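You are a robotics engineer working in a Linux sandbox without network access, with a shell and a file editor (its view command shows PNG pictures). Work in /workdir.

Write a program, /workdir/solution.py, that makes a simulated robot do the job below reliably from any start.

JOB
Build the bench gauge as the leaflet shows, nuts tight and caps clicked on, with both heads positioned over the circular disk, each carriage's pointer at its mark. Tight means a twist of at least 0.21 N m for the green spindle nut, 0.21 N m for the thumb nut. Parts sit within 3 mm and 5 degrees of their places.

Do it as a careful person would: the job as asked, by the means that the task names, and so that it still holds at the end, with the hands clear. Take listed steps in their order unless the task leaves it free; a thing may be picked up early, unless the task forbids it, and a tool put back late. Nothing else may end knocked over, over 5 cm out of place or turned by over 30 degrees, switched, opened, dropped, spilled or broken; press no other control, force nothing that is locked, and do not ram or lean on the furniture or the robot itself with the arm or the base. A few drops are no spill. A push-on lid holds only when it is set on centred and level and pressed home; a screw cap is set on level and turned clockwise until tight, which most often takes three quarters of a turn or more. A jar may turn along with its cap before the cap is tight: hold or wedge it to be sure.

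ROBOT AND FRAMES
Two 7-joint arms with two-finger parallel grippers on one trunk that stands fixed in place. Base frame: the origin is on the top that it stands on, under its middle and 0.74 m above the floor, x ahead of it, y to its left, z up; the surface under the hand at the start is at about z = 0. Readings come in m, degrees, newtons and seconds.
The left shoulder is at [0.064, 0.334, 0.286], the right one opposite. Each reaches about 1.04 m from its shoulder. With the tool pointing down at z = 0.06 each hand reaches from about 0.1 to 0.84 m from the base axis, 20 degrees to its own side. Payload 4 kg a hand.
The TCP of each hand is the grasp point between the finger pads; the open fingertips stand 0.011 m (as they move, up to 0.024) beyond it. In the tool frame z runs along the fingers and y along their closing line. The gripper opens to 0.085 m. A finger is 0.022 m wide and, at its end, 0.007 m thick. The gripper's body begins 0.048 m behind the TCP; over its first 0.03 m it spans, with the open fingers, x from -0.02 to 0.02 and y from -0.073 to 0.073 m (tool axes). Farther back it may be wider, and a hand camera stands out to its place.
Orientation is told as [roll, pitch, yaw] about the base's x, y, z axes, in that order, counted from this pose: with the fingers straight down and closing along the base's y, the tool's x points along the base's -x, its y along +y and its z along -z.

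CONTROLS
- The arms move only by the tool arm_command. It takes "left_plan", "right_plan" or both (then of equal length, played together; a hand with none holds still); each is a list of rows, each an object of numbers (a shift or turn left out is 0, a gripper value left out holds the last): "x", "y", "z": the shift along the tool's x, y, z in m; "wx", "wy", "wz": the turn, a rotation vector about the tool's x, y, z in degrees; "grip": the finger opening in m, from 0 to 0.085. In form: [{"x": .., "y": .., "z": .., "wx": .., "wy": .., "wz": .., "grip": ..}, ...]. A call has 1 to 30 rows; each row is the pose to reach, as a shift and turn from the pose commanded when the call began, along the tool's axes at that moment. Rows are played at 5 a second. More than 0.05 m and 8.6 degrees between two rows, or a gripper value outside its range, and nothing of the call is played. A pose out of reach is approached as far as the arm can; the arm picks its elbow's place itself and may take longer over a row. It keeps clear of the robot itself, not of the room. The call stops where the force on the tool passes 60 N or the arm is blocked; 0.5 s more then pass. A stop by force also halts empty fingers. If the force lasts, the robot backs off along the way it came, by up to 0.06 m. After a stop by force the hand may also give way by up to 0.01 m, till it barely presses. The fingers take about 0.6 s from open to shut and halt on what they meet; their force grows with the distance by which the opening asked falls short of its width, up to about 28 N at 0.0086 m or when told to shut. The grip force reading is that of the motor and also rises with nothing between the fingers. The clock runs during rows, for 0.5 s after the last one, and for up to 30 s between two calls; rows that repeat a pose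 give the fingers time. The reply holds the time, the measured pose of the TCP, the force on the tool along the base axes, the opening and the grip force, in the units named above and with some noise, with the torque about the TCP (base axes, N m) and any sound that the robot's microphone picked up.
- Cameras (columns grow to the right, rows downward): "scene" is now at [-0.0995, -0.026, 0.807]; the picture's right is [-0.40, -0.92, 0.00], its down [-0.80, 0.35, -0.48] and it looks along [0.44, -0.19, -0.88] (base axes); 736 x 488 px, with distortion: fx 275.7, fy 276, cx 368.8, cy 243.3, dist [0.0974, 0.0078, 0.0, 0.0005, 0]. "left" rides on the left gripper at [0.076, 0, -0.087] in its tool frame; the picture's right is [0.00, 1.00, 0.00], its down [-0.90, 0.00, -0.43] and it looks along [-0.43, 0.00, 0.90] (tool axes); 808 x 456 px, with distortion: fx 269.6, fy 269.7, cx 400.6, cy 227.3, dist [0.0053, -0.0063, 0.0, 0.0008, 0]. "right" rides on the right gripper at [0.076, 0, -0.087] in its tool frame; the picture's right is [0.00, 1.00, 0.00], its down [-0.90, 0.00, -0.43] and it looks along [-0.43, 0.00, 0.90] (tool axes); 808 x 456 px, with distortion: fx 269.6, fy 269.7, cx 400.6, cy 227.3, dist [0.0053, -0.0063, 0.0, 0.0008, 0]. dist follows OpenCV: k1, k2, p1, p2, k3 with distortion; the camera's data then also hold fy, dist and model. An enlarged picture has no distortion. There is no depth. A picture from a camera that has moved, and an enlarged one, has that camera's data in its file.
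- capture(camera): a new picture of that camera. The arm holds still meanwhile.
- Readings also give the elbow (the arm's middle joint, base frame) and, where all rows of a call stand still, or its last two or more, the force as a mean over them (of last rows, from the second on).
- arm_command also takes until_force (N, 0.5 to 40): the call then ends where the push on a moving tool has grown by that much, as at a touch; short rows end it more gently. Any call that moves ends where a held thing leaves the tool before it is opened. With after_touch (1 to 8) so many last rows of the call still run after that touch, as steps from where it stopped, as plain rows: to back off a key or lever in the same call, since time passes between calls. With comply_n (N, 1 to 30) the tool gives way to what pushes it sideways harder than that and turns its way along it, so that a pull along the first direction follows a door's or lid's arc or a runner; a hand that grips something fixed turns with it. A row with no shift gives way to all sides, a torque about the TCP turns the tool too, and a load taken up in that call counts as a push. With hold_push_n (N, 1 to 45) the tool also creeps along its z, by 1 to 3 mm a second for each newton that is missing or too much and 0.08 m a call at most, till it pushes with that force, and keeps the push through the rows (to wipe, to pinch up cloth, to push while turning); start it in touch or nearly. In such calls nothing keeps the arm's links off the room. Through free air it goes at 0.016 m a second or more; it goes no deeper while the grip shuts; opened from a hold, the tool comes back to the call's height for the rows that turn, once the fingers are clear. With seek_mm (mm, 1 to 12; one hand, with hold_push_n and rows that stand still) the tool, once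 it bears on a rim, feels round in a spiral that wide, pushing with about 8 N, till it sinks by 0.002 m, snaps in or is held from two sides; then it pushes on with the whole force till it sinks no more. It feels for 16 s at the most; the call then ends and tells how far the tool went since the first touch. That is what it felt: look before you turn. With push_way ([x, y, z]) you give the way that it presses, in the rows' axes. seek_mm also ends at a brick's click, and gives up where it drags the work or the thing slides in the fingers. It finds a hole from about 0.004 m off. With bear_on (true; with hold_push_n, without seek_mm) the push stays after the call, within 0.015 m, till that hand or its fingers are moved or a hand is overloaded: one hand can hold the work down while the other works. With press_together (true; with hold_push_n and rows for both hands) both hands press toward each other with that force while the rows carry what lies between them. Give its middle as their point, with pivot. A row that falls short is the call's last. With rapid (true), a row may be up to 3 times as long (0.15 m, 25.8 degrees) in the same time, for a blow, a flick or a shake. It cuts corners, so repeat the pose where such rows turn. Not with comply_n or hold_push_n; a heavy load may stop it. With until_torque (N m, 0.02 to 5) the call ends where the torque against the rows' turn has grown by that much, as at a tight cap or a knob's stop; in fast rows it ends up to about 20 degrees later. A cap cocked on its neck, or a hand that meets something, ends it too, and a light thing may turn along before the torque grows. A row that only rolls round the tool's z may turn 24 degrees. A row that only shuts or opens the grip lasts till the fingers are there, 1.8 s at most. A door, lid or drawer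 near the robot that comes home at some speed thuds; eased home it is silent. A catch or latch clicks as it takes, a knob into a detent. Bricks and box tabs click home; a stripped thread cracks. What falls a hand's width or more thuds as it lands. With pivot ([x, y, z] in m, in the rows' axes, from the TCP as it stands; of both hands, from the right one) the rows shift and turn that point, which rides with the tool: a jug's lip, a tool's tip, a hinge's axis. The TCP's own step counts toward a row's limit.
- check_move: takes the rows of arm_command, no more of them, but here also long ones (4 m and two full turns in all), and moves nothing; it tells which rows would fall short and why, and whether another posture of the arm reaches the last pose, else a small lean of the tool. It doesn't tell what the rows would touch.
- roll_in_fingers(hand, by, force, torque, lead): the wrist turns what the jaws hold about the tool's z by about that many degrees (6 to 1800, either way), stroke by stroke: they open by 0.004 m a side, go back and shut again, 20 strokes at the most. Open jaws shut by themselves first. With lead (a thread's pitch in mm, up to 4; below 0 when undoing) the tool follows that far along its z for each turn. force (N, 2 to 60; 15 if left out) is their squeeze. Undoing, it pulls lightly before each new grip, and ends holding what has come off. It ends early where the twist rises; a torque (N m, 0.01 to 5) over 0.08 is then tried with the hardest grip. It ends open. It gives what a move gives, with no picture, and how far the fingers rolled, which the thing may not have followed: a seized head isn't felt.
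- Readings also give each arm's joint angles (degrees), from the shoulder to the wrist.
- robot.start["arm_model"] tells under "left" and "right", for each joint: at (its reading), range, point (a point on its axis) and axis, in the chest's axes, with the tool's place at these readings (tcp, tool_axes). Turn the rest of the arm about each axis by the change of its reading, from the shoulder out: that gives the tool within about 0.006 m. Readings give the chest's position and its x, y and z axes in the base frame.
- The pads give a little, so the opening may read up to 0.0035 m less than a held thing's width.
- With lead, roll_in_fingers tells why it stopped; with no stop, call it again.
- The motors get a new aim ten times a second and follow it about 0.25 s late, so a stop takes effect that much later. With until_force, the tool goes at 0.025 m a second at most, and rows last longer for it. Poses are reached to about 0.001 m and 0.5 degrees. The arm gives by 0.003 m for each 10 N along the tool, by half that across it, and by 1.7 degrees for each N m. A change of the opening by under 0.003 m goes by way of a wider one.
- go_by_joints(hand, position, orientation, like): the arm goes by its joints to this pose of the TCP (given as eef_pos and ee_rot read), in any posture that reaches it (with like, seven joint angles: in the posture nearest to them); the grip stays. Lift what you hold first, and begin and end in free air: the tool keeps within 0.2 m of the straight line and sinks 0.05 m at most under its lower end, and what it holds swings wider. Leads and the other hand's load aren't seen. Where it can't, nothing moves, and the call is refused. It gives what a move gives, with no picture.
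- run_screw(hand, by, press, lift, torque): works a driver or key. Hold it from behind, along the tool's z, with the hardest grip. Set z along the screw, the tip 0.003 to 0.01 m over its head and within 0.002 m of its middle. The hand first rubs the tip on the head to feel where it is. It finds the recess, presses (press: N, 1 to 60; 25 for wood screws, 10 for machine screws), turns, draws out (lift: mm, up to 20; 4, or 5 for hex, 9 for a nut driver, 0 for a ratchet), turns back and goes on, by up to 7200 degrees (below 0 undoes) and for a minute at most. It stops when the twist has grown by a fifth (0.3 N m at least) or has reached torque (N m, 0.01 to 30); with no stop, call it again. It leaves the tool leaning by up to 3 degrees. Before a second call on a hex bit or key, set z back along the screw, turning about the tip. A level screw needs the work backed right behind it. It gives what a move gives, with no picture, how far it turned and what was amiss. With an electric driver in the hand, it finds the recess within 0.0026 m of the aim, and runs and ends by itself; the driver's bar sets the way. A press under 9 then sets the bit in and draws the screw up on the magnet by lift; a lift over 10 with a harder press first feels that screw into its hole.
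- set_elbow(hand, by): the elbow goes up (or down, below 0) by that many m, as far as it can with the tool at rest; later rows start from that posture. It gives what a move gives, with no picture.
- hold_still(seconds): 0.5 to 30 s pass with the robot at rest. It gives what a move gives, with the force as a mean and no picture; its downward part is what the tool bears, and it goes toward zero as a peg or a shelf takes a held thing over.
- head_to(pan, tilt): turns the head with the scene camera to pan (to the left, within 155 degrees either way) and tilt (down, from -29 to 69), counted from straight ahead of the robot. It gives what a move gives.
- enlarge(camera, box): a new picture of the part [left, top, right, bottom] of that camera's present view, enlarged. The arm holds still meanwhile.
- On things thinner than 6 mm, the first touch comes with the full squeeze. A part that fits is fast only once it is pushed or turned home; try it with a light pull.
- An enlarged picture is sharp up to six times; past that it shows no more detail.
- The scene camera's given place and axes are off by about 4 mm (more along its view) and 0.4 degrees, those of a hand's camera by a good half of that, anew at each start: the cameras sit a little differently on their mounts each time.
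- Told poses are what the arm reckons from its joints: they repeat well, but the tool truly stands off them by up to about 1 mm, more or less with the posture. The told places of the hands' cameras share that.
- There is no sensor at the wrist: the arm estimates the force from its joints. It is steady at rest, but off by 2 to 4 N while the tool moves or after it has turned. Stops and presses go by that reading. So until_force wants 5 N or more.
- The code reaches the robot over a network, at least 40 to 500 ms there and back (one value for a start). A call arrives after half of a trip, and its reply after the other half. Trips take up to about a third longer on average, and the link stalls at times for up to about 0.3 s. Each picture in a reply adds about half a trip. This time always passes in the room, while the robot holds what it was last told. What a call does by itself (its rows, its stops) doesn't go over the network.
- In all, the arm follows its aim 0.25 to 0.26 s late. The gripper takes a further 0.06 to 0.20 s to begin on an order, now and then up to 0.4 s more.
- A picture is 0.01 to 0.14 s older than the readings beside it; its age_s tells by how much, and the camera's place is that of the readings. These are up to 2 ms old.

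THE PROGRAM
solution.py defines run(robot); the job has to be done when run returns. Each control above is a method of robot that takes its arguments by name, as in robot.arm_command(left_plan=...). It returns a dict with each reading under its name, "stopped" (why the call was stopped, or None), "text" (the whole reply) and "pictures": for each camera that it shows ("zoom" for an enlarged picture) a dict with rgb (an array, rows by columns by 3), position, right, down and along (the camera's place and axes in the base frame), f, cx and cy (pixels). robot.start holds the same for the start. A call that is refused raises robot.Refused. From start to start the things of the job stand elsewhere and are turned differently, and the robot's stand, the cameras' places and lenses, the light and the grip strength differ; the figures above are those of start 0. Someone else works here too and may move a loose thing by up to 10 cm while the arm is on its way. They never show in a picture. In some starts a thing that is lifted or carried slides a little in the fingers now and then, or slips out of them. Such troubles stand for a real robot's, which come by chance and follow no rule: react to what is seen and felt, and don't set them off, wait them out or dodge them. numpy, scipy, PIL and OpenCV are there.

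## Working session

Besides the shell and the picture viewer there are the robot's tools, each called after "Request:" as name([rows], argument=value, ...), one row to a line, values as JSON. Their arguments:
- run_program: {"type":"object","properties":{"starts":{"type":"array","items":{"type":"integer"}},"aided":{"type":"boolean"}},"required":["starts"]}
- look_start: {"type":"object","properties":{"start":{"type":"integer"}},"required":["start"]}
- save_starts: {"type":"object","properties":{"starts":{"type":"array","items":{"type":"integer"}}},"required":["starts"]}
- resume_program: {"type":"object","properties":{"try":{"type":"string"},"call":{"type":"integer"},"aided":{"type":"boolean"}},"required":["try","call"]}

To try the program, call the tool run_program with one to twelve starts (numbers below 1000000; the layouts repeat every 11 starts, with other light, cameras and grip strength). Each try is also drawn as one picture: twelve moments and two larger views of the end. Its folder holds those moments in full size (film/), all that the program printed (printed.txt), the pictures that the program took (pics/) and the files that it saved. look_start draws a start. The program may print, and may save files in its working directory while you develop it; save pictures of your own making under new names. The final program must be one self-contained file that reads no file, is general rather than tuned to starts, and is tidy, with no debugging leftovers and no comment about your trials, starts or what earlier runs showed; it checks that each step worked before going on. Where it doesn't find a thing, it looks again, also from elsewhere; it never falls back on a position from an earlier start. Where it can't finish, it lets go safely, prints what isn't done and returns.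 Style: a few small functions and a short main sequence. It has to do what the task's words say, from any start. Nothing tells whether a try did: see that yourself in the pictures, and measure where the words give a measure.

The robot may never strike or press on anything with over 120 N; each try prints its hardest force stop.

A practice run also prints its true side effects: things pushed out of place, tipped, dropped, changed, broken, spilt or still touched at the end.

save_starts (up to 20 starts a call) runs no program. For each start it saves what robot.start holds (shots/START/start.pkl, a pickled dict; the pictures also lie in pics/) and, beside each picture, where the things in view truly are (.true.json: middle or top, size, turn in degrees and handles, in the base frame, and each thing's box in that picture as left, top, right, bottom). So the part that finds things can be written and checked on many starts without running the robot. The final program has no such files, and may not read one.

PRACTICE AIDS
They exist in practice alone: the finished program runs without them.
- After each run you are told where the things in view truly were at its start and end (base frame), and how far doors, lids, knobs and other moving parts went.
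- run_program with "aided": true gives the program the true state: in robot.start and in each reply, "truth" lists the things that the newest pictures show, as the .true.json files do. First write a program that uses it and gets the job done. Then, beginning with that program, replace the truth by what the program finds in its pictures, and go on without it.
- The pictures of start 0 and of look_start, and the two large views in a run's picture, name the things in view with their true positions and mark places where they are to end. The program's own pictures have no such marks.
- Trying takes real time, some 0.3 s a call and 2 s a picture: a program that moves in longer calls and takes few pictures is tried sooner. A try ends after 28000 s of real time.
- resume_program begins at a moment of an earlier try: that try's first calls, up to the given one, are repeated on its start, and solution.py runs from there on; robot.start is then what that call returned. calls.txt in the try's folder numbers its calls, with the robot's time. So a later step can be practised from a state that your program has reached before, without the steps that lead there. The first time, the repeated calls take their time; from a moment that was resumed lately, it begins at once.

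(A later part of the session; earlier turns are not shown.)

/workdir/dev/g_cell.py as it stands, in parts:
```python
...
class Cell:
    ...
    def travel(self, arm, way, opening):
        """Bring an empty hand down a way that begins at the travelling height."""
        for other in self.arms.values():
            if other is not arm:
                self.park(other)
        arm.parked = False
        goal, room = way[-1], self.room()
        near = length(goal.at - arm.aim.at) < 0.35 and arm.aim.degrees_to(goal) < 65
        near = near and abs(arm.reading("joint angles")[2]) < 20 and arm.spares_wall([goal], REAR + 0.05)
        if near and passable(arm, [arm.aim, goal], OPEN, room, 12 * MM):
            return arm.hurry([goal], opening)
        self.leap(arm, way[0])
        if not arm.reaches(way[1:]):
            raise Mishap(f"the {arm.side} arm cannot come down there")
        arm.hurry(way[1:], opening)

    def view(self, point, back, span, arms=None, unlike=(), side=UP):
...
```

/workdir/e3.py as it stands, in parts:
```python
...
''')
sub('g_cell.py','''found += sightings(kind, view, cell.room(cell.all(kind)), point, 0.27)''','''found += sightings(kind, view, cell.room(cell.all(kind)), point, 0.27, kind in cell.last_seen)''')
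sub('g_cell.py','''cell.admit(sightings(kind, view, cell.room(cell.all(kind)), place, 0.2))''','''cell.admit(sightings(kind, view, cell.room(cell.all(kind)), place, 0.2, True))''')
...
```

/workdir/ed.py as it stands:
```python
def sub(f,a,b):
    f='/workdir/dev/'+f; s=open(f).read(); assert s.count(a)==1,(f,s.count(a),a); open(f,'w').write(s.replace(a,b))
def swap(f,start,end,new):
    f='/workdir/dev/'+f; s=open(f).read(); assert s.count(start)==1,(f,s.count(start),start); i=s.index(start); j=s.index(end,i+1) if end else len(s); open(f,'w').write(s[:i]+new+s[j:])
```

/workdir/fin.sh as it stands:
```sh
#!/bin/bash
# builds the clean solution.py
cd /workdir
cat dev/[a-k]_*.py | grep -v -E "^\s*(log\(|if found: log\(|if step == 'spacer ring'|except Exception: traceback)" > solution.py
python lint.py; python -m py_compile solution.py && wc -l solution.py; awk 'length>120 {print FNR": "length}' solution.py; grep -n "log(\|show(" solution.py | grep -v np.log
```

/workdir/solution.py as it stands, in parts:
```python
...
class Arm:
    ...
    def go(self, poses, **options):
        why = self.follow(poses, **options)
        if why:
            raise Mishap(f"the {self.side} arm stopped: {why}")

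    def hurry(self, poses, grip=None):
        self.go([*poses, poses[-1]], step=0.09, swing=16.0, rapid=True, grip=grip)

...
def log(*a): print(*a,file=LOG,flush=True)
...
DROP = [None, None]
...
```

Request:
run_program(starts=[1,2,6,10,7])

```text
start 1: the program ran to its end; ended at 2240 s after 1112 calls; force stops 0; side effects: bg sensor head on the floor; picture: runs/035_start1/film.png
truly, at the start (base frame, m): brass spacer ring middle [0.252, -0.538, 0.005], turned 79.0 degrees; small turntable middle [0.367, -0.652, 0.014], turned -7.0 degrees; disk rest middle [0.33, -0.547, 0.009], turned 55.0 degrees; disk rest middle [0.441, -0.52, 0.009], turned 148.0 degrees; disk rest middle [0.202, -0.684, 0.009], turned -38.0 degrees; small circular disk middle [0.389, 0.11, 0.01], turned 23.0 degrees; clamp collar middle [0.307, -0.459, 0.005], turned 112.0 degrees; head bracket middle [0.416, -0.462, 0.006], turned -78.0 degrees; small arm head middle [0.124, 0.09, 0.055], turned -159.0 degrees; small sensor head middle [0.247, 0.256, 0.019], turned 54.0 degrees; green spindle nut middle [0.461, -0.192, 0.008], turned -40.0 degrees; thumb nut middle [0.258, 0.039, 0.008], turned 44.0 degrees; lamp cap middle [0.472, -0.388, 0.011], turned -108.0 degrees; thumb nut middle [0.327, 0.239, 0.008], turned 67.0 degrees; filter cap middle [0.483, -0.074, 0.011], turned -83.0 degrees; blue carriage middle [0.248, -0.085, 0.148], slid to 0.0 (shut 0.0, open 0.105)
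truly, at the end (base frame, m): brass spacer ring middle [0.324, -0.221, 0.045], turned 143.0 degrees; small turntable middle [0.325, -0.22, 0.064], turned 90.0 degrees; disk rest middle [0.349, -0.262, 0.069], turned 54.0 degrees; disk rest middle [0.276, -0.22, 0.069], turned -130.0 degrees; disk rest middle [0.349, -0.178, 0.069], turned 62.0 degrees; small circular disk middle [0.325, -0.22, 0.088], turned -30.0 degrees; clamp collar middle [0.325, -0.22, 0.103], turned 156.0 degrees; head bracket middle [0.283, -0.179, 0.16], turned 90.0 degrees; small arm head middle [0.124, 0.09, 0.055], turned -159.0 degrees; head bracket middle [0.283, -0.262, 0.16], turned 91.0 degrees; small sensor head middle [0.749, 0.002, -0.721], turned -178.0 degrees; green spindle nut middle [0.325, -0.22, 0.115], turned -65.0 degrees; thumb nut middle [0.249, -0.262, 0.173], turned -80.0 degrees; lamp cap middle [0.472, -0.388, 0.011], turned -108.0 degrees; thumb nut middle [0.249, -0.179, 0.173], turned 106.0 degrees; filter cap middle [0.483, -0.074, 0.011], turned -83.0 degrees
truly, parts that move: blue carriage slides from 0 (shut) to 105 (open) mm: 0 at the start, 0 to 94.1 on the way, 93.7 at the end; red carriage slides from 0 (shut) to 105 (open) mm: 0 at the start, 0 to 93.3 on the way, 93.3 at the end
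Next: spacer ring
Next: turntable
DROPPED turntable at [ 417. -484.  183.]
Next: disk rests
the disk rest is not where it was
DROPPED disk rest at [ 332. -511.  133.]
the fingers did not get the disk rest
DROPPED disk rest at [ 284. -639.  132.]
Next: disk
Next: clamp collar
Next: spindle nut
DROPPED green spindle nut at [ 461. -192.  178.]
Next: carriages
Next: brackets
DROPPED head bracket at [ 173. -572.  230.]
Next: thumb nuts
DROPPED thumb nut at [322. 213. 236.]
the thumb nut lies tipped over
Next: heads
DROPPED sensor head at [427. 122. 193.]
Not done: heads and all that follows, because the sensor head was not found.

start 2: the program ran to its end; ended at 2464 s after 1169 calls; force stops 0; side effects: bg arm bracket was dropped, not set down; bg table was dropped, not set down; bg sensor bracket was dropped, not set down; bg sensor nut was dropped, not set down; picture: runs/035_start2/film.png
truly, at the start (base frame, m): brass spacer ring middle [0.486, -0.348, 0.005], turned 130.0 degrees; small turntable middle [0.41, -0.57, 0.014], turned 90.0 degrees; disk rest middle [0.31, -0.532, 0.009], turned 146.0 degrees; disk rest middle [0.152, -0.256, 0.009], turned 136.0 degrees; small circular disk middle [0.405, 0.017, 0.01], turned 67.0 degrees; clamp collar middle [0.46, -0.256, 0.005], turned -114.0 degrees; head bracket middle [0.118, -0.606, 0.006], turned 20.0 degrees; small arm head middle [0.103, 0.069, 0.055], turned 170.0 degrees; head bracket middle [0.352, -0.753, 0.006], turned -9.0 degrees; small sensor head middle [0.175, 0.169, 0.049], turned -20.0 degrees; green spindle nut middle [0.483, -0.189, 0.008], turned 63.0 degrees; thumb nut middle [0.281, 0.001, 0.008], turned 14.0 degrees; lamp cap middle [0.461, -0.428, 0.011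], turned 62.0 degrees; thumb nut middle [0.371, 0.143, 0.008], turned -101.0 degrees; filter cap middle [0.417, -0.179, 0.011], turned -95.0 degrees; red carriage middle [0.248, -0.405, 0.148], slid to 0.0 (shut 0.0, open 0.105)
truly, at the end (base frame, m): brass spacer ring middle [0.324, -0.269, 0.045], turned 150.0 degrees; small turntable middle [0.325, -0.269, 0.064], turned 89.0 degrees; disk rest middle [0.276, -0.269, 0.069], turned -114.0 degrees; disk rest middle [0.349, -0.312, 0.069], turned 135.0 degrees; small circular disk middle [0.326, -0.27, 0.088], turned 34.0 degrees; clamp collar middle [0.326, -0.27, 0.103], turned -116.0 degrees; head bracket middle [0.283, -0.312, 0.16], turned 90.0 degrees; small arm head middle [0.325, -0.312, 0.159], turned 80.0 degrees; head bracket middle [0.284, -0.23, 0.16], turned -90.0 degrees; small sensor head middle [0.326, -0.23, 0.153], turned -81.0 degrees; green spindle nut middle [0.325, -0.27, 0.115], turned 8.0 degrees; thumb nut middle [0.249, -0.312, 0.173], turned -54.0 degrees; lamp cap middle [0.325, -0.312, 0.217], turned 77.0 degrees; thumb nut middle [0.249, -0.23, 0.173], turned 113.0 degrees; filter cap middle [0.326, -0.23, 0.205], turned -87.0 degrees; red carriage middle [0.248, -0.312, 0.148], slid to 0.0924 (shut 0.0, open 0.105)
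truly, parts that move: red carriage slides from 0 (shut) to 105 (open) mm: 0 at the start, 0 to 92.7 on the way, 92.4 at the end; blue carriage slides from 0 (shut) to 105 (open) mm: 0 at the start, 0 to 94.8 on the way, 94.8 at the end
Next: spacer ring
DROPPED spacer ring at [ 486. -349.  172.]
Next: turntable
DROPPED turntable at [ 441. -460.  184.]
Next: disk rests
DROPPED disk rest at [ 364. -427.  153.]
the left arm cannot come down there
DROPPED disk rest at [ 291. -480.  172.]
Next: disk
Next: clamp collar
Next: spindle nut
Next: carriages
Next: brackets
DROPPED head bracket at [ 310. -365.  231.]
DROPPED head bracket at [ 239. -458.  231.]
Next: thumb nuts
DROPPED thumb nut at [333.  27. 236.]
the thumb nut lies tipped over
the right arm stopped: stopped in row 12 (right hand): the held thing left the tool; the commanded pose is now the measured one
DROPPED thumb nut at [281.  -1. 202.]
Next: heads
Next: caps
DROPPED filter cap at [ 418. -180.  234.]
Next: last check of the pointers
The gauge is built.

start 6: the program ran to its end; ended at 2203 s after 904 calls; force stops 1, the hardest at 60 N; side effects: none; picture: runs/035_start6/film.png
truly, at the start (base frame, m): brass spacer ring middle [0.481, -0.347, 0.005], turned 4.0 degrees; small turntable middle [0.37, -0.581, 0.014], turned 51.0 degrees; disk rest middle [0.274, -0.707, 0.009], turned 174.0 degrees; disk rest middle [0.096, -0.241, 0.009], turned -19.0 degrees; small circular disk middle [0.442, 0.019, 0.01], turned 86.0 degrees; clamp collar middle [0.498, -0.458, 0.005], turned -98.0 degrees; head bracket middle [0.23, -0.518, 0.006], turned -178.0 degrees; small arm head middle [0.223, 0.079, 0.067], turned 177.0 degrees; head bracket middle [0.098, -0.142, 0.006],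 turned -27.0 degrees; small sensor head middle [0.188, 0.219, 0.049], turned -126.0 degrees; green spindle nut middle [0.467, -0.161, 0.008], turned 137.0 degrees; thumb nut middle [0.265, 0.021, 0.008], turned -104.0 degrees; lamp cap middle [0.48, -0.239, 0.011], turned -27.0 degrees; thumb nut middle [0.329, 0.183, 0.008], turned 111.0 degrees; filter cap middle [0.465, -0.09, 0.011], turned 97.0 degrees; red carriage middle [0.248, -0.355, 0.148], slid to 0.0 (shut 0.0, open 0.105)
truly, at the end (base frame, m): brass spacer ring middle [0.324, -0.221, 0.045], turned 19.0 degrees; small turntable middle [0.325, -0.22, 0.064], turned 91.0 degrees; disk rest middle [0.175, -0.348, 0.008], turned 31.0 degrees; disk rest middle [0.096, -0.241, 0.009], turned -19.0 degrees; small circular disk middle [0.442, 0.019, 0.01], turned 86.0 degrees; clamp collar middle [0.498, -0.458, 0.005], turned -98.0 degrees; head bracket middle [0.23, -0.518, 0.006], turned -178.0 degrees; small arm head middle [0.223, 0.079, 0.067], turned 177.0 degrees; head bracket middle [0.098, -0.142, 0.006], turned -27.0 degrees; small sensor head middle [0.188, 0.219, 0.049], turned -126.0 degrees; green spindle nut middle [0.467, -0.161, 0.008], turned 137.0 degrees; thumb nut middle [0.265, 0.021, 0.008], turned -104.0 degrees; lamp cap middle [0.48, -0.239, 0.011], turned -27.0 degrees; thumb nut middle [0.329, 0.183, 0.008], turned 111.0 degrees; filter cap middle [0.465, -0.09, 0.011], turned 97.0 degrees; red carriage middle [0.248, -0.355, 0.148], slid to 0.0 (shut 0.0, open 0.105)
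truly, parts that move: red carriage slides from 0 (shut) to 105 (open) mm: 0 at the start, 0 to 0 on the way, 0 at the end; blue carriage slides from 0 (shut) to 105 (open) mm: 0 at the start, 0 to 0 on the way, 0 at the end
Next: spacer ring
Next: turntable
Next: disk rests
the right arm stopped: stopped in row 4 (right hand): the force on the tool passed its limit at 60 N (the readings are from after the stop); the commanded pose is now the measured one
DROPPED disk rest at [ 182. -454.  132.]
no grasp was found for the disk rest
no grasp was found for the disk rest
no grasp was found for the disk rest
no grasp was found for the disk rest
no grasp was found for the disk rest
no grasp was found for the disk rest
no grasp was found for the disk rest
no grasp was found for the disk rest
no grasp was found for the disk rest
no grasp was found for the disk rest
no grasp was found for the disk rest
no grasp was found for the disk rest
no grasp was found for the disk rest
no grasp was found for the disk rest
no grasp was found for the disk rest
Not done: disk rests and all that follows, because the disk rest could not be fitted.

start 10: the program ran to its end; ended at 2000 s after 1097 calls; force stops 0; side effects: bg arm head was dropped, not set down; bg arm nut was dropped, not set down; bg sensor head was dropped, not set down; bg sensor bracket was dropped, not set down; picture: runs/035_start10/film.png
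truly, at the start (base frame, m): brass spacer ring middle [0.458, -0.305, 0.005], turned 90.0 degrees; small turntable middle [0.425, -0.564, 0.014], turned -151.0 degrees; disk rest middle [0.24, -0.553, 0.009], turned -49.0 degrees; disk rest middle [0.503, -0.42, 0.009], turned 94.0 degrees; disk rest middle [0.246, -0.501, 0.009], turned 149.0 degrees; small circular disk middle [0.407, 0.097, 0.01], turned -48.0 degrees; clamp collar middle [0.478, -0.23, 0.005], turned 67.0 degrees; head bracket middle [0.284, -0.665, 0.006], turned -24.0 degrees; small arm head middle [0.13, 0.125, 0.055], turned 9.0 degrees; small sensor head middle [0.201, 0.239, 0.049], turned -49.0 degrees; green spindle nut middle [0.461, -0.11, 0.008], turned -148.0 degrees; thumb nut middle [0.146, -0.127, 0.008], turned 68.0 degrees; lamp cap middle [0.349, -0.447, 0.011], turned -63.0 degrees; thumb nut middle [0.275, 0.172, 0.008], turned 91.0 degrees; filter cap middle [0.473, -0.054, 0.011], turned 101.0 degrees; blue carriage middle [0.248, -0.085, 0.148], slid to 0.0 (shut 0.0, open 0.105)
truly, at the end (base frame, m): brass spacer ring middle [0.324, -0.22, 0.045], turned 113.0 degrees; small turntable middle [0.325, -0.22, 0.064], turned -148.0 degrees; disk rest middle [0.276, -0.222, 0.069], turned 105.0 degrees; disk rest middle [0.351, -0.261, 0.069], turned 127.0 degrees; small circular disk middle [0.325, -0.22, 0.088], turned -78.0 degrees; clamp collar middle [0.326, -0.22, 0.103], turned 53.0 degrees; head bracket middle [0.283, -0.179, 0.16], turned 91.0 degrees; small arm head middle [0.326, -0.261, 0.159], turned -18.0 degrees; head bracket middle [0.284, -0.262, 0.16], turned -90.0 degrees; small sensor head middle [0.325, -0.178, 0.153], turned -85.0 degrees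; green spindle nut middle [0.325, -0.22, 0.115], turned 162.0 degrees; thumb nut middle [0.249, -0.262, 0.173], turned 46.0 degrees; lamp cap middle [0.326, -0.261, 0.217], turned 13.0 degrees; thumb nut middle [0.249, -0.179, 0.173], turned 28.0 degrees; filter cap middle [0.325, -0.178, 0.205], turned 87.0 degrees; red carriage middle [0.248, -0.262, 0.148], slid to 0.0934 (shut 0.0, open 0.105)
truly, parts that move: blue carriage slides from 0 (shut) to 105 (open) mm: 0 at the start, 0 to 94.1 on the way, 94.1 at the end; red carriage slides from 0 (shut) to 105 (open) mm: 0 at the start, 0 to 93.9 on the way, 93.4 at the end
Next: spacer ring
the fingers did not get the spacer ring
DROPPED spacer ring at [ 436. -338.  172.]
Next: turntable
DROPPED turntable at [ 434. -537.  184.]
Next: disk rests
DROPPED disk rest at [ 491. -408.  152.]
DROPPED disk rest at [ 289. -485.  133.]
DROPPED disk rest at [ 343. -430.  133.]
Next: disk
Next: clamp collar
DROPPED clamp collar at [ 477. -230.  175.]
Next: spindle nut
DROPPED green spindle nut at [ 462. -110.  178.]
Next: carriages
Next: brackets
DROPPED head bracket at [ 261. -464.  231.]
Next: thumb nuts
DROPPED thumb nut at [274. 172. 236.]
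DROPPED thumb nut at [273. -20. 236.]
Next: heads
DROPPED sensor head at [240. 109. 285.]
DROPPED arm head at [127.  62. 295.]
Next: caps
DROPPED filter cap at [473. -54. 202.]
Next: last check of the pointers
The gauge is built.

start 7: the program ran to its end; ended at 2641 s after 1319 calls; force stops 0; side effects: bg arm bracket was dropped, not set down; bg arm nut was dropped, not set down; bg disk was dropped, not set down; picture: runs/035_start7/film.png
truly, at the start (base frame, m): brass spacer ring middle [0.476, -0.328, 0.005], turned 91.0 degrees; small turntable middle [0.395, -0.594, 0.014], turned 42.0 degrees; disk rest middle [0.302, -0.478, 0.009], turned -96.0 degrees; disk rest middle [0.149, -0.649, 0.009], turned 18.0 degrees; disk rest middle [0.263, -0.476, 0.009], turned 13.0 degrees; small circular disk middle [0.382, 0.075, 0.01], turned -55.0 degrees; clamp collar middle [0.439, -0.473, 0.005], turned -10.0 degrees; head bracket middle [0.004, -0.22, 0.006], turned -85.0 degrees; small arm head middle [0.113, 0.133, 0.055], turned 67.0 degrees; head bracket middle [0.186, -0.564, 0.006], turned -86.0 degrees; small sensor head middle [0.104, 0.191, 0.049], turned -7.0 degrees; green spindle nut middle [0.467, -0.149, 0.008], turned -46.0 degrees; thumb nut middle [0.25, 0.024, 0.008], turned -139.0 degrees; lamp cap middle [0.447, -0.414, 0.011], turned 64.0 degrees; thumb nut middle [0.234, 0.19, 0.008], turned -159.0 degrees; filter cap middle [0.435, -0.089, 0.011], turned 150.0 degrees
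truly, at the end (base frame, m): brass spacer ring middle [0.325, -0.221, 0.045], turned 103.0 degrees; small turntable middle [0.325, -0.22, 0.064], turned 91.0 degrees; disk rest middle [0.35, -0.262, 0.069], turned -173.0 degrees; small circular disk middle [0.325, -0.22, 0.088], turned -89.0 degrees; clamp collar middle [0.326, -0.22, 0.103], turned 20.0 degrees; head bracket middle [0.283, -0.262, 0.16], turned 90.0 degrees; small arm head middle [0.325, -0.262, 0.159], turned -22.0 degrees; head bracket middle [0.283, -0.179, 0.16], turned 90.0 degrees; small sensor head middle [0.325, -0.178, 0.153], turned -32.0 degrees; green spindle nut middle [0.325, -0.22, 0.115], turned -103.0 degrees; thumb nut middle [0.249, -0.262, 0.173], turned 163.0 degrees; lamp cap middle [0.325, -0.262, 0.217], turned 92.0 degrees; thumb nut middle [0.249, -0.179, 0.173], turned 131.0 degrees; filter cap middle [0.325, -0.178, 0.205], turned -179.0 degrees; red carriage middle [0.248, -0.262, 0.148], slid to 0.0932 (shut 0.0, open 0.105); gauge leaflet middle [-0.017, -0.65, 0.133], turned 90.0 degrees
truly, parts that move: red carriage slides from 0 (shut) to 105 (open) mm: 93.2 at the start, 93.2 to 93.2 on the way, 93.2 at the end
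Next: spacer ring
Next: turntable
Next: disk rests
DROPPED disk rest at [ 304. -462.  133.]
Next: disk
DROPPED disk at [422. -85. 180.]
Next: clamp collar
Next: spindle nut
Next: carriages
Next: brackets
DROPPED head bracket at [  36. -161.  230.]
Next: thumb nuts
DROPPED thumb nut at [250. -65. 237.]
the thumb nut lies tipped over
DROPPED thumb nut at [ 322. -519.  236.]
the thumb nut lies tipped over
Next: heads
DROPPED sensor head at [105. 192. 286.]
DROPPED arm head at [113. 134. 263.]
Next: caps
DROPPED filter cap at [436. -90. 235.]
DROPPED lamp cap at [ 417. -376.  276.]
Next: last check of the pointers
The gauge is built.
```

```bash
cd /workdir; n=$(grep -n "passed its limit" runs/035_start6/log.txt | head -1 | cut -d: -f1); sed -n "$((n-22)),$((n+22))p" runs/035_start6/log.txt | cut -c1-260; grep -n "cannot come down" -B8 runs/035_start2/log.txt | cut -c1-260
```

```text
158 r check every row is in reach
159 r arm_c  t 360.3 [ 276.8 -219.6  112. ] [0.3, -15.1, -179.5] F [-0.5, -0.2, -2.8] w 0.0156 j3 -25.4 j7 -29.1 ex 0.2271 tz -0.18 
161 r look 34
inhand disk rest [(0.4, array([ 0.1, -0. , -0. ]), 0.0), (0.44, array([ 1.2,  0. , -1.5]), 0.3)]
162 r arm_c  t 363.2 [ 278.3 -219.9  105.1] [0.3, -15.1, -179.5] F [-0.2, 1.0, -2.3] w 0.0156 j3 -25.0 j7 -29.4 ex 0.2339 tz 0.0 
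163 r arm_c  t 364.2 [ 278.4 -219.8  105.4] [0.3, -15.1, -179.5] F [-1.0, 1.0, -2.5] w 0.0156 j3 -25.0 j7 -29.4 ex 0.2339 tz -0.03 
164 r arm_c {'until_force': 7} t 365.5 [ 278.4 -220.7   93.4] [0.2, -15.1, -179.5] F [0.1, -0.6, 4.3] w 0.0156 j3 -24.2 j7 -30.0 ex 0.2458 tz -0.06 
short disk rest [-0.2698 -0.6914 -0.905 ]
165 r arm_c  t 367.1 [ 278.3 -220.7   93.5] [0.2, -15.1, -179.5] F [0.3, -0.4, 0.6] w 0.0235 j3 -24.2 j7 -30.0 ex 0.2458 tz 0.0 
166 r arm_c  t 368.2 [ 285.9 -220.   116.6] [0.0, -15.4, -179.0] F [0.1, -1.3, -0.2] w 0.0235 j3 -25.3 j7 -27.6 ex 0.2279 tz -0.15 
167 r arm_c  t 369.6 [ 299.7 -220.2  169.7] [0.0, -15.4, -179.0] F [1.0, 0.0, 0.0] w 0.0235 j3 -26.3 j7 -24.6 ex 0.191 tz -0.1 
169 r look 35
confirm disk rest [ 276.  -220.9   60. ] yaw -179.2 tilt 0.0 s 0.76 [-0.0161 -0.7991  0.    ]
170 r arm_c  t 373.0 [ 299.6 -220.1  299.4] [0.0, -15.3, -179.0] F [0.2, 0.3, 0.8] w 0.0235 j3 -26.5 j7 -20.7 ex 0.1109 tz -0.13 
171 r go_by  t 376.9 [ 295.1 -202.9  300. ] [-0.2, 15.0, 150.1] F [2.9, -0.2, -1.2] w 0.0235 j3 -2.4 j7 -79.7 ex 0.017 tz -0.08 
172 r check every row is in reach
173 r arm_c  t 378.7 [ 294.8 -202.9  185.2] [0.1, 14.9, 150.1] F [2.5, -0.6, 1.0] w 0.0847 j3 -4.1 j7 -90.3 ex 0.0739 tz 0.13 
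175 r look 36
base turntable [ 325.2 -220.2   50. ] yaw -177.9 tilt 0.0 s 0.72 [ 0.6872 -0.7563  0.    ]
176 r arm_c  t 391.5 [ 294.8 -202.2  300.1] [0.0, 14.9, 150.1] F [3.0, -0.4, 0.6] w 0.0847 j3 -4.3 j7 -79.4 ex 0.016 tz -0.05 
177 r go_by  t 397.6 [ 132.3 -434.2  300.1] [-19.9, -45.0, 119.8] F [0.6, -2.6, 5.3] w 0.0847 j3 3.7 j7 10.8 ex 0.082 tz -0.16 
178 r check every row is in reach
179 r arm_c  t 399.5 [ 133.1 -433.6  110. ] [-20.5, -46.3, 120.6] F [-0.3, -2.2, 5.2] w 0.0304 j3 18.0 j7 27.2 ex 0.1789 tz -0.29 ['stopped in row 4 (right hand): the force on the tool passed its limit at 60 N (the readings are from after the stop)']
## the right arm stopped: stopped in row 4 (right hand): the force on the tool passed its limit at 60 N (the readings are from after the stop); the commanded pose is now the measured one
180 r check every row is in reach
181 r arm_c  t 431.4 [ 131.6 -432.4  301.4] [-20.4, -46.0, 120.3] F [0.4, -3.6, 5.1] w 0.0304 j3 17.5 j7 14.5 ex 0.102 tz -0.19 
182 r go_by  t 433.1 [ 137.7 -435.2  299.7] [-19.9, -45.2, 125.4] F [0.1, -2.8, 4.1] w 0.0304 j3 2.2 j7 11.3 ex 0.0901 tz -0.23 
183 r check every row is in reach
184 r arm_c  t 435.4 [ 136.9 -434.6   84.8] [-20.0, -45.2, 125.4] F [0.1, -2.4, 4.5] w 0.0264 j3 16.1 j7 28.1 ex 0.198 tz -0.27 
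185 r check right hand would fall short: row 3 (row 3: the arm would meet the robot's body; short by 0.073 m and 0.0 degrees; another posture of the arm reaches the last pose)
186 r check every row is in reach
187 r check right hand would fall short: row 3 (row 3: the arm would meet the robot's body; short by 0.073 m and 0.0 degrees; another posture of the arm reaches the last pose)
188 r check every row is in reach
189 r check right hand would fall short: row 3 (row 3: the arm would meet the robot's body; short by 0.073 m and 0.0 degrees; another posture of the arm reaches the last pose)
190 r check every row is in reach
191 r check right hand would fall short: row 3 (row 3: the arm would meet the robot's body; short by 0.073 m and 0.0 degrees; another posture of the arm reaches the last pose)
192 r check every row is in reach
193 r check right hand would fall short: row 3 (row 3: the arm would meet the robot's body; short by 0.073 m and 0.0 degrees; another posture of the arm reaches the last pose)
194 r check every row is in reach
195 r check every row is in reach
197 r look 37
take disk rest [ 130.5 -362.9    0. ] yaw 0.0 tilt 0.0 s 0.82 was disk rest [ 130.3 -364.5    0. ] yaw 0.0 tilt 0.0 s 0.69 right lean 45 0.026520629551542284
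198 r arm_c {'until_force': 15} t 450.1 [ 131.  -389.7   46.8] [-19.9, -45.2, 125.5] F [0.4, -2.0, 0.2] w 0.0264 j3 13.1 j7 31.5 ex 0.211 tz 0.1 
199 r arm_c {'until_force': 10} t 451.7 [ 128.4 -373.7   31.9] [-20.0, -45.3, 125.5] F [-0.3, 0.9, 0.0] w 0.0264 j3 11.4 j7 33.3 ex 0.2152 tz -0.13 
200 r arm_c  t 453.1 [ 128.5 -373.8   32.9] [-19.9, -45.3, 125.4] F [-1.7, -0.5, 1.9] w 0.0167 j3 11.5 j7 33.2 ex 0.215 tz -0.16 
264-confirm2 disk rest [ 276.4 -268.8   60.1] yaw 178.8 tilt 0.5 s 0.59 [-0.3057 -0.2232  0.1072]
265-246 r arm_c  t 545.8 [ 308.9 -240.5  185.5] [0.3, 15.1, 120.0] F [1.5, 1.3, -1.6] w 0.0852 j3 -1.8 j7 -110.8 ex 0.096 tz -0.06 
266-248 r look 46
267-base turntable [ 325.6 -269.5   50. ] yaw 179.3 tilt 0.0 s 0.68 [0.4223 0.1146 0.    ]
268-249 r arm_c  t 578.9 [ 308.2 -240.7  300.2] [-0.2, 15.0, 120.0] F [3.2, 1.2, -1.9] w 0.0852 j3 -2.3 j7 -101.7 ex 0.0338 tz -0.24 
269-250 r go_by  t 585.1 [ 290.  -611.4  380.5] [0.1, 0.1, 129.8] F [4.0, 1.9, -0.8] w 0.0852 j3 0.9 j7 0.8 ex 0.0871 tz -0.26 
270-251 l go_by  t 592.1 [ 134.4 -230.7  299.1] [-20.0, -29.9, -14.8] F [-1.1, 3.4, -2.8] w 0.0852 j3 -4.4 j7 82.1 ex 0.0611 tz -0.11 
271-252 l check left hand would fall short: row 1 (row 1: the arm would meet the other arm; short by 0.169 m and 0.0 degrees; another posture of the arm reaches the last pose)
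272:## the left arm cannot come down there
```

```bash
cd /workdir; cat > e5.py <<'EOF'
from ed import sub
sub('g_cell.py',"""        arm.hurry(way[1:], opening)
""","""        if goal.tilt < 141:             # a hand that leans so far brings the wrist near things
            return arm.go(way[1:], grip=opening, until_force=20)
        arm.hurry(way[1:], opening)
""")
EOF
python e5.py; ./fin.sh; python -c "import solution"; grep -c "log(\|DROP\|traceback" solution.py; mkdir -p old/dev_036; cp dev/*.py old/dev_036/; cp solution.py old/final_036.py
```

```text
2206 solution.py
2
```

```bash
cd /workdir; grep -n "log(\|DROP\|traceback" solution.py
```

```text
264:    image = cv2.GaussianBlur(np.log(rgb.astype(np.float32) + 12), (0, 0), blur)
1480:        return cost + np.log(np.exp(-left / MM).sum()) + 300 * max(pose.axes[2, 2] + 0.51, 0)
```

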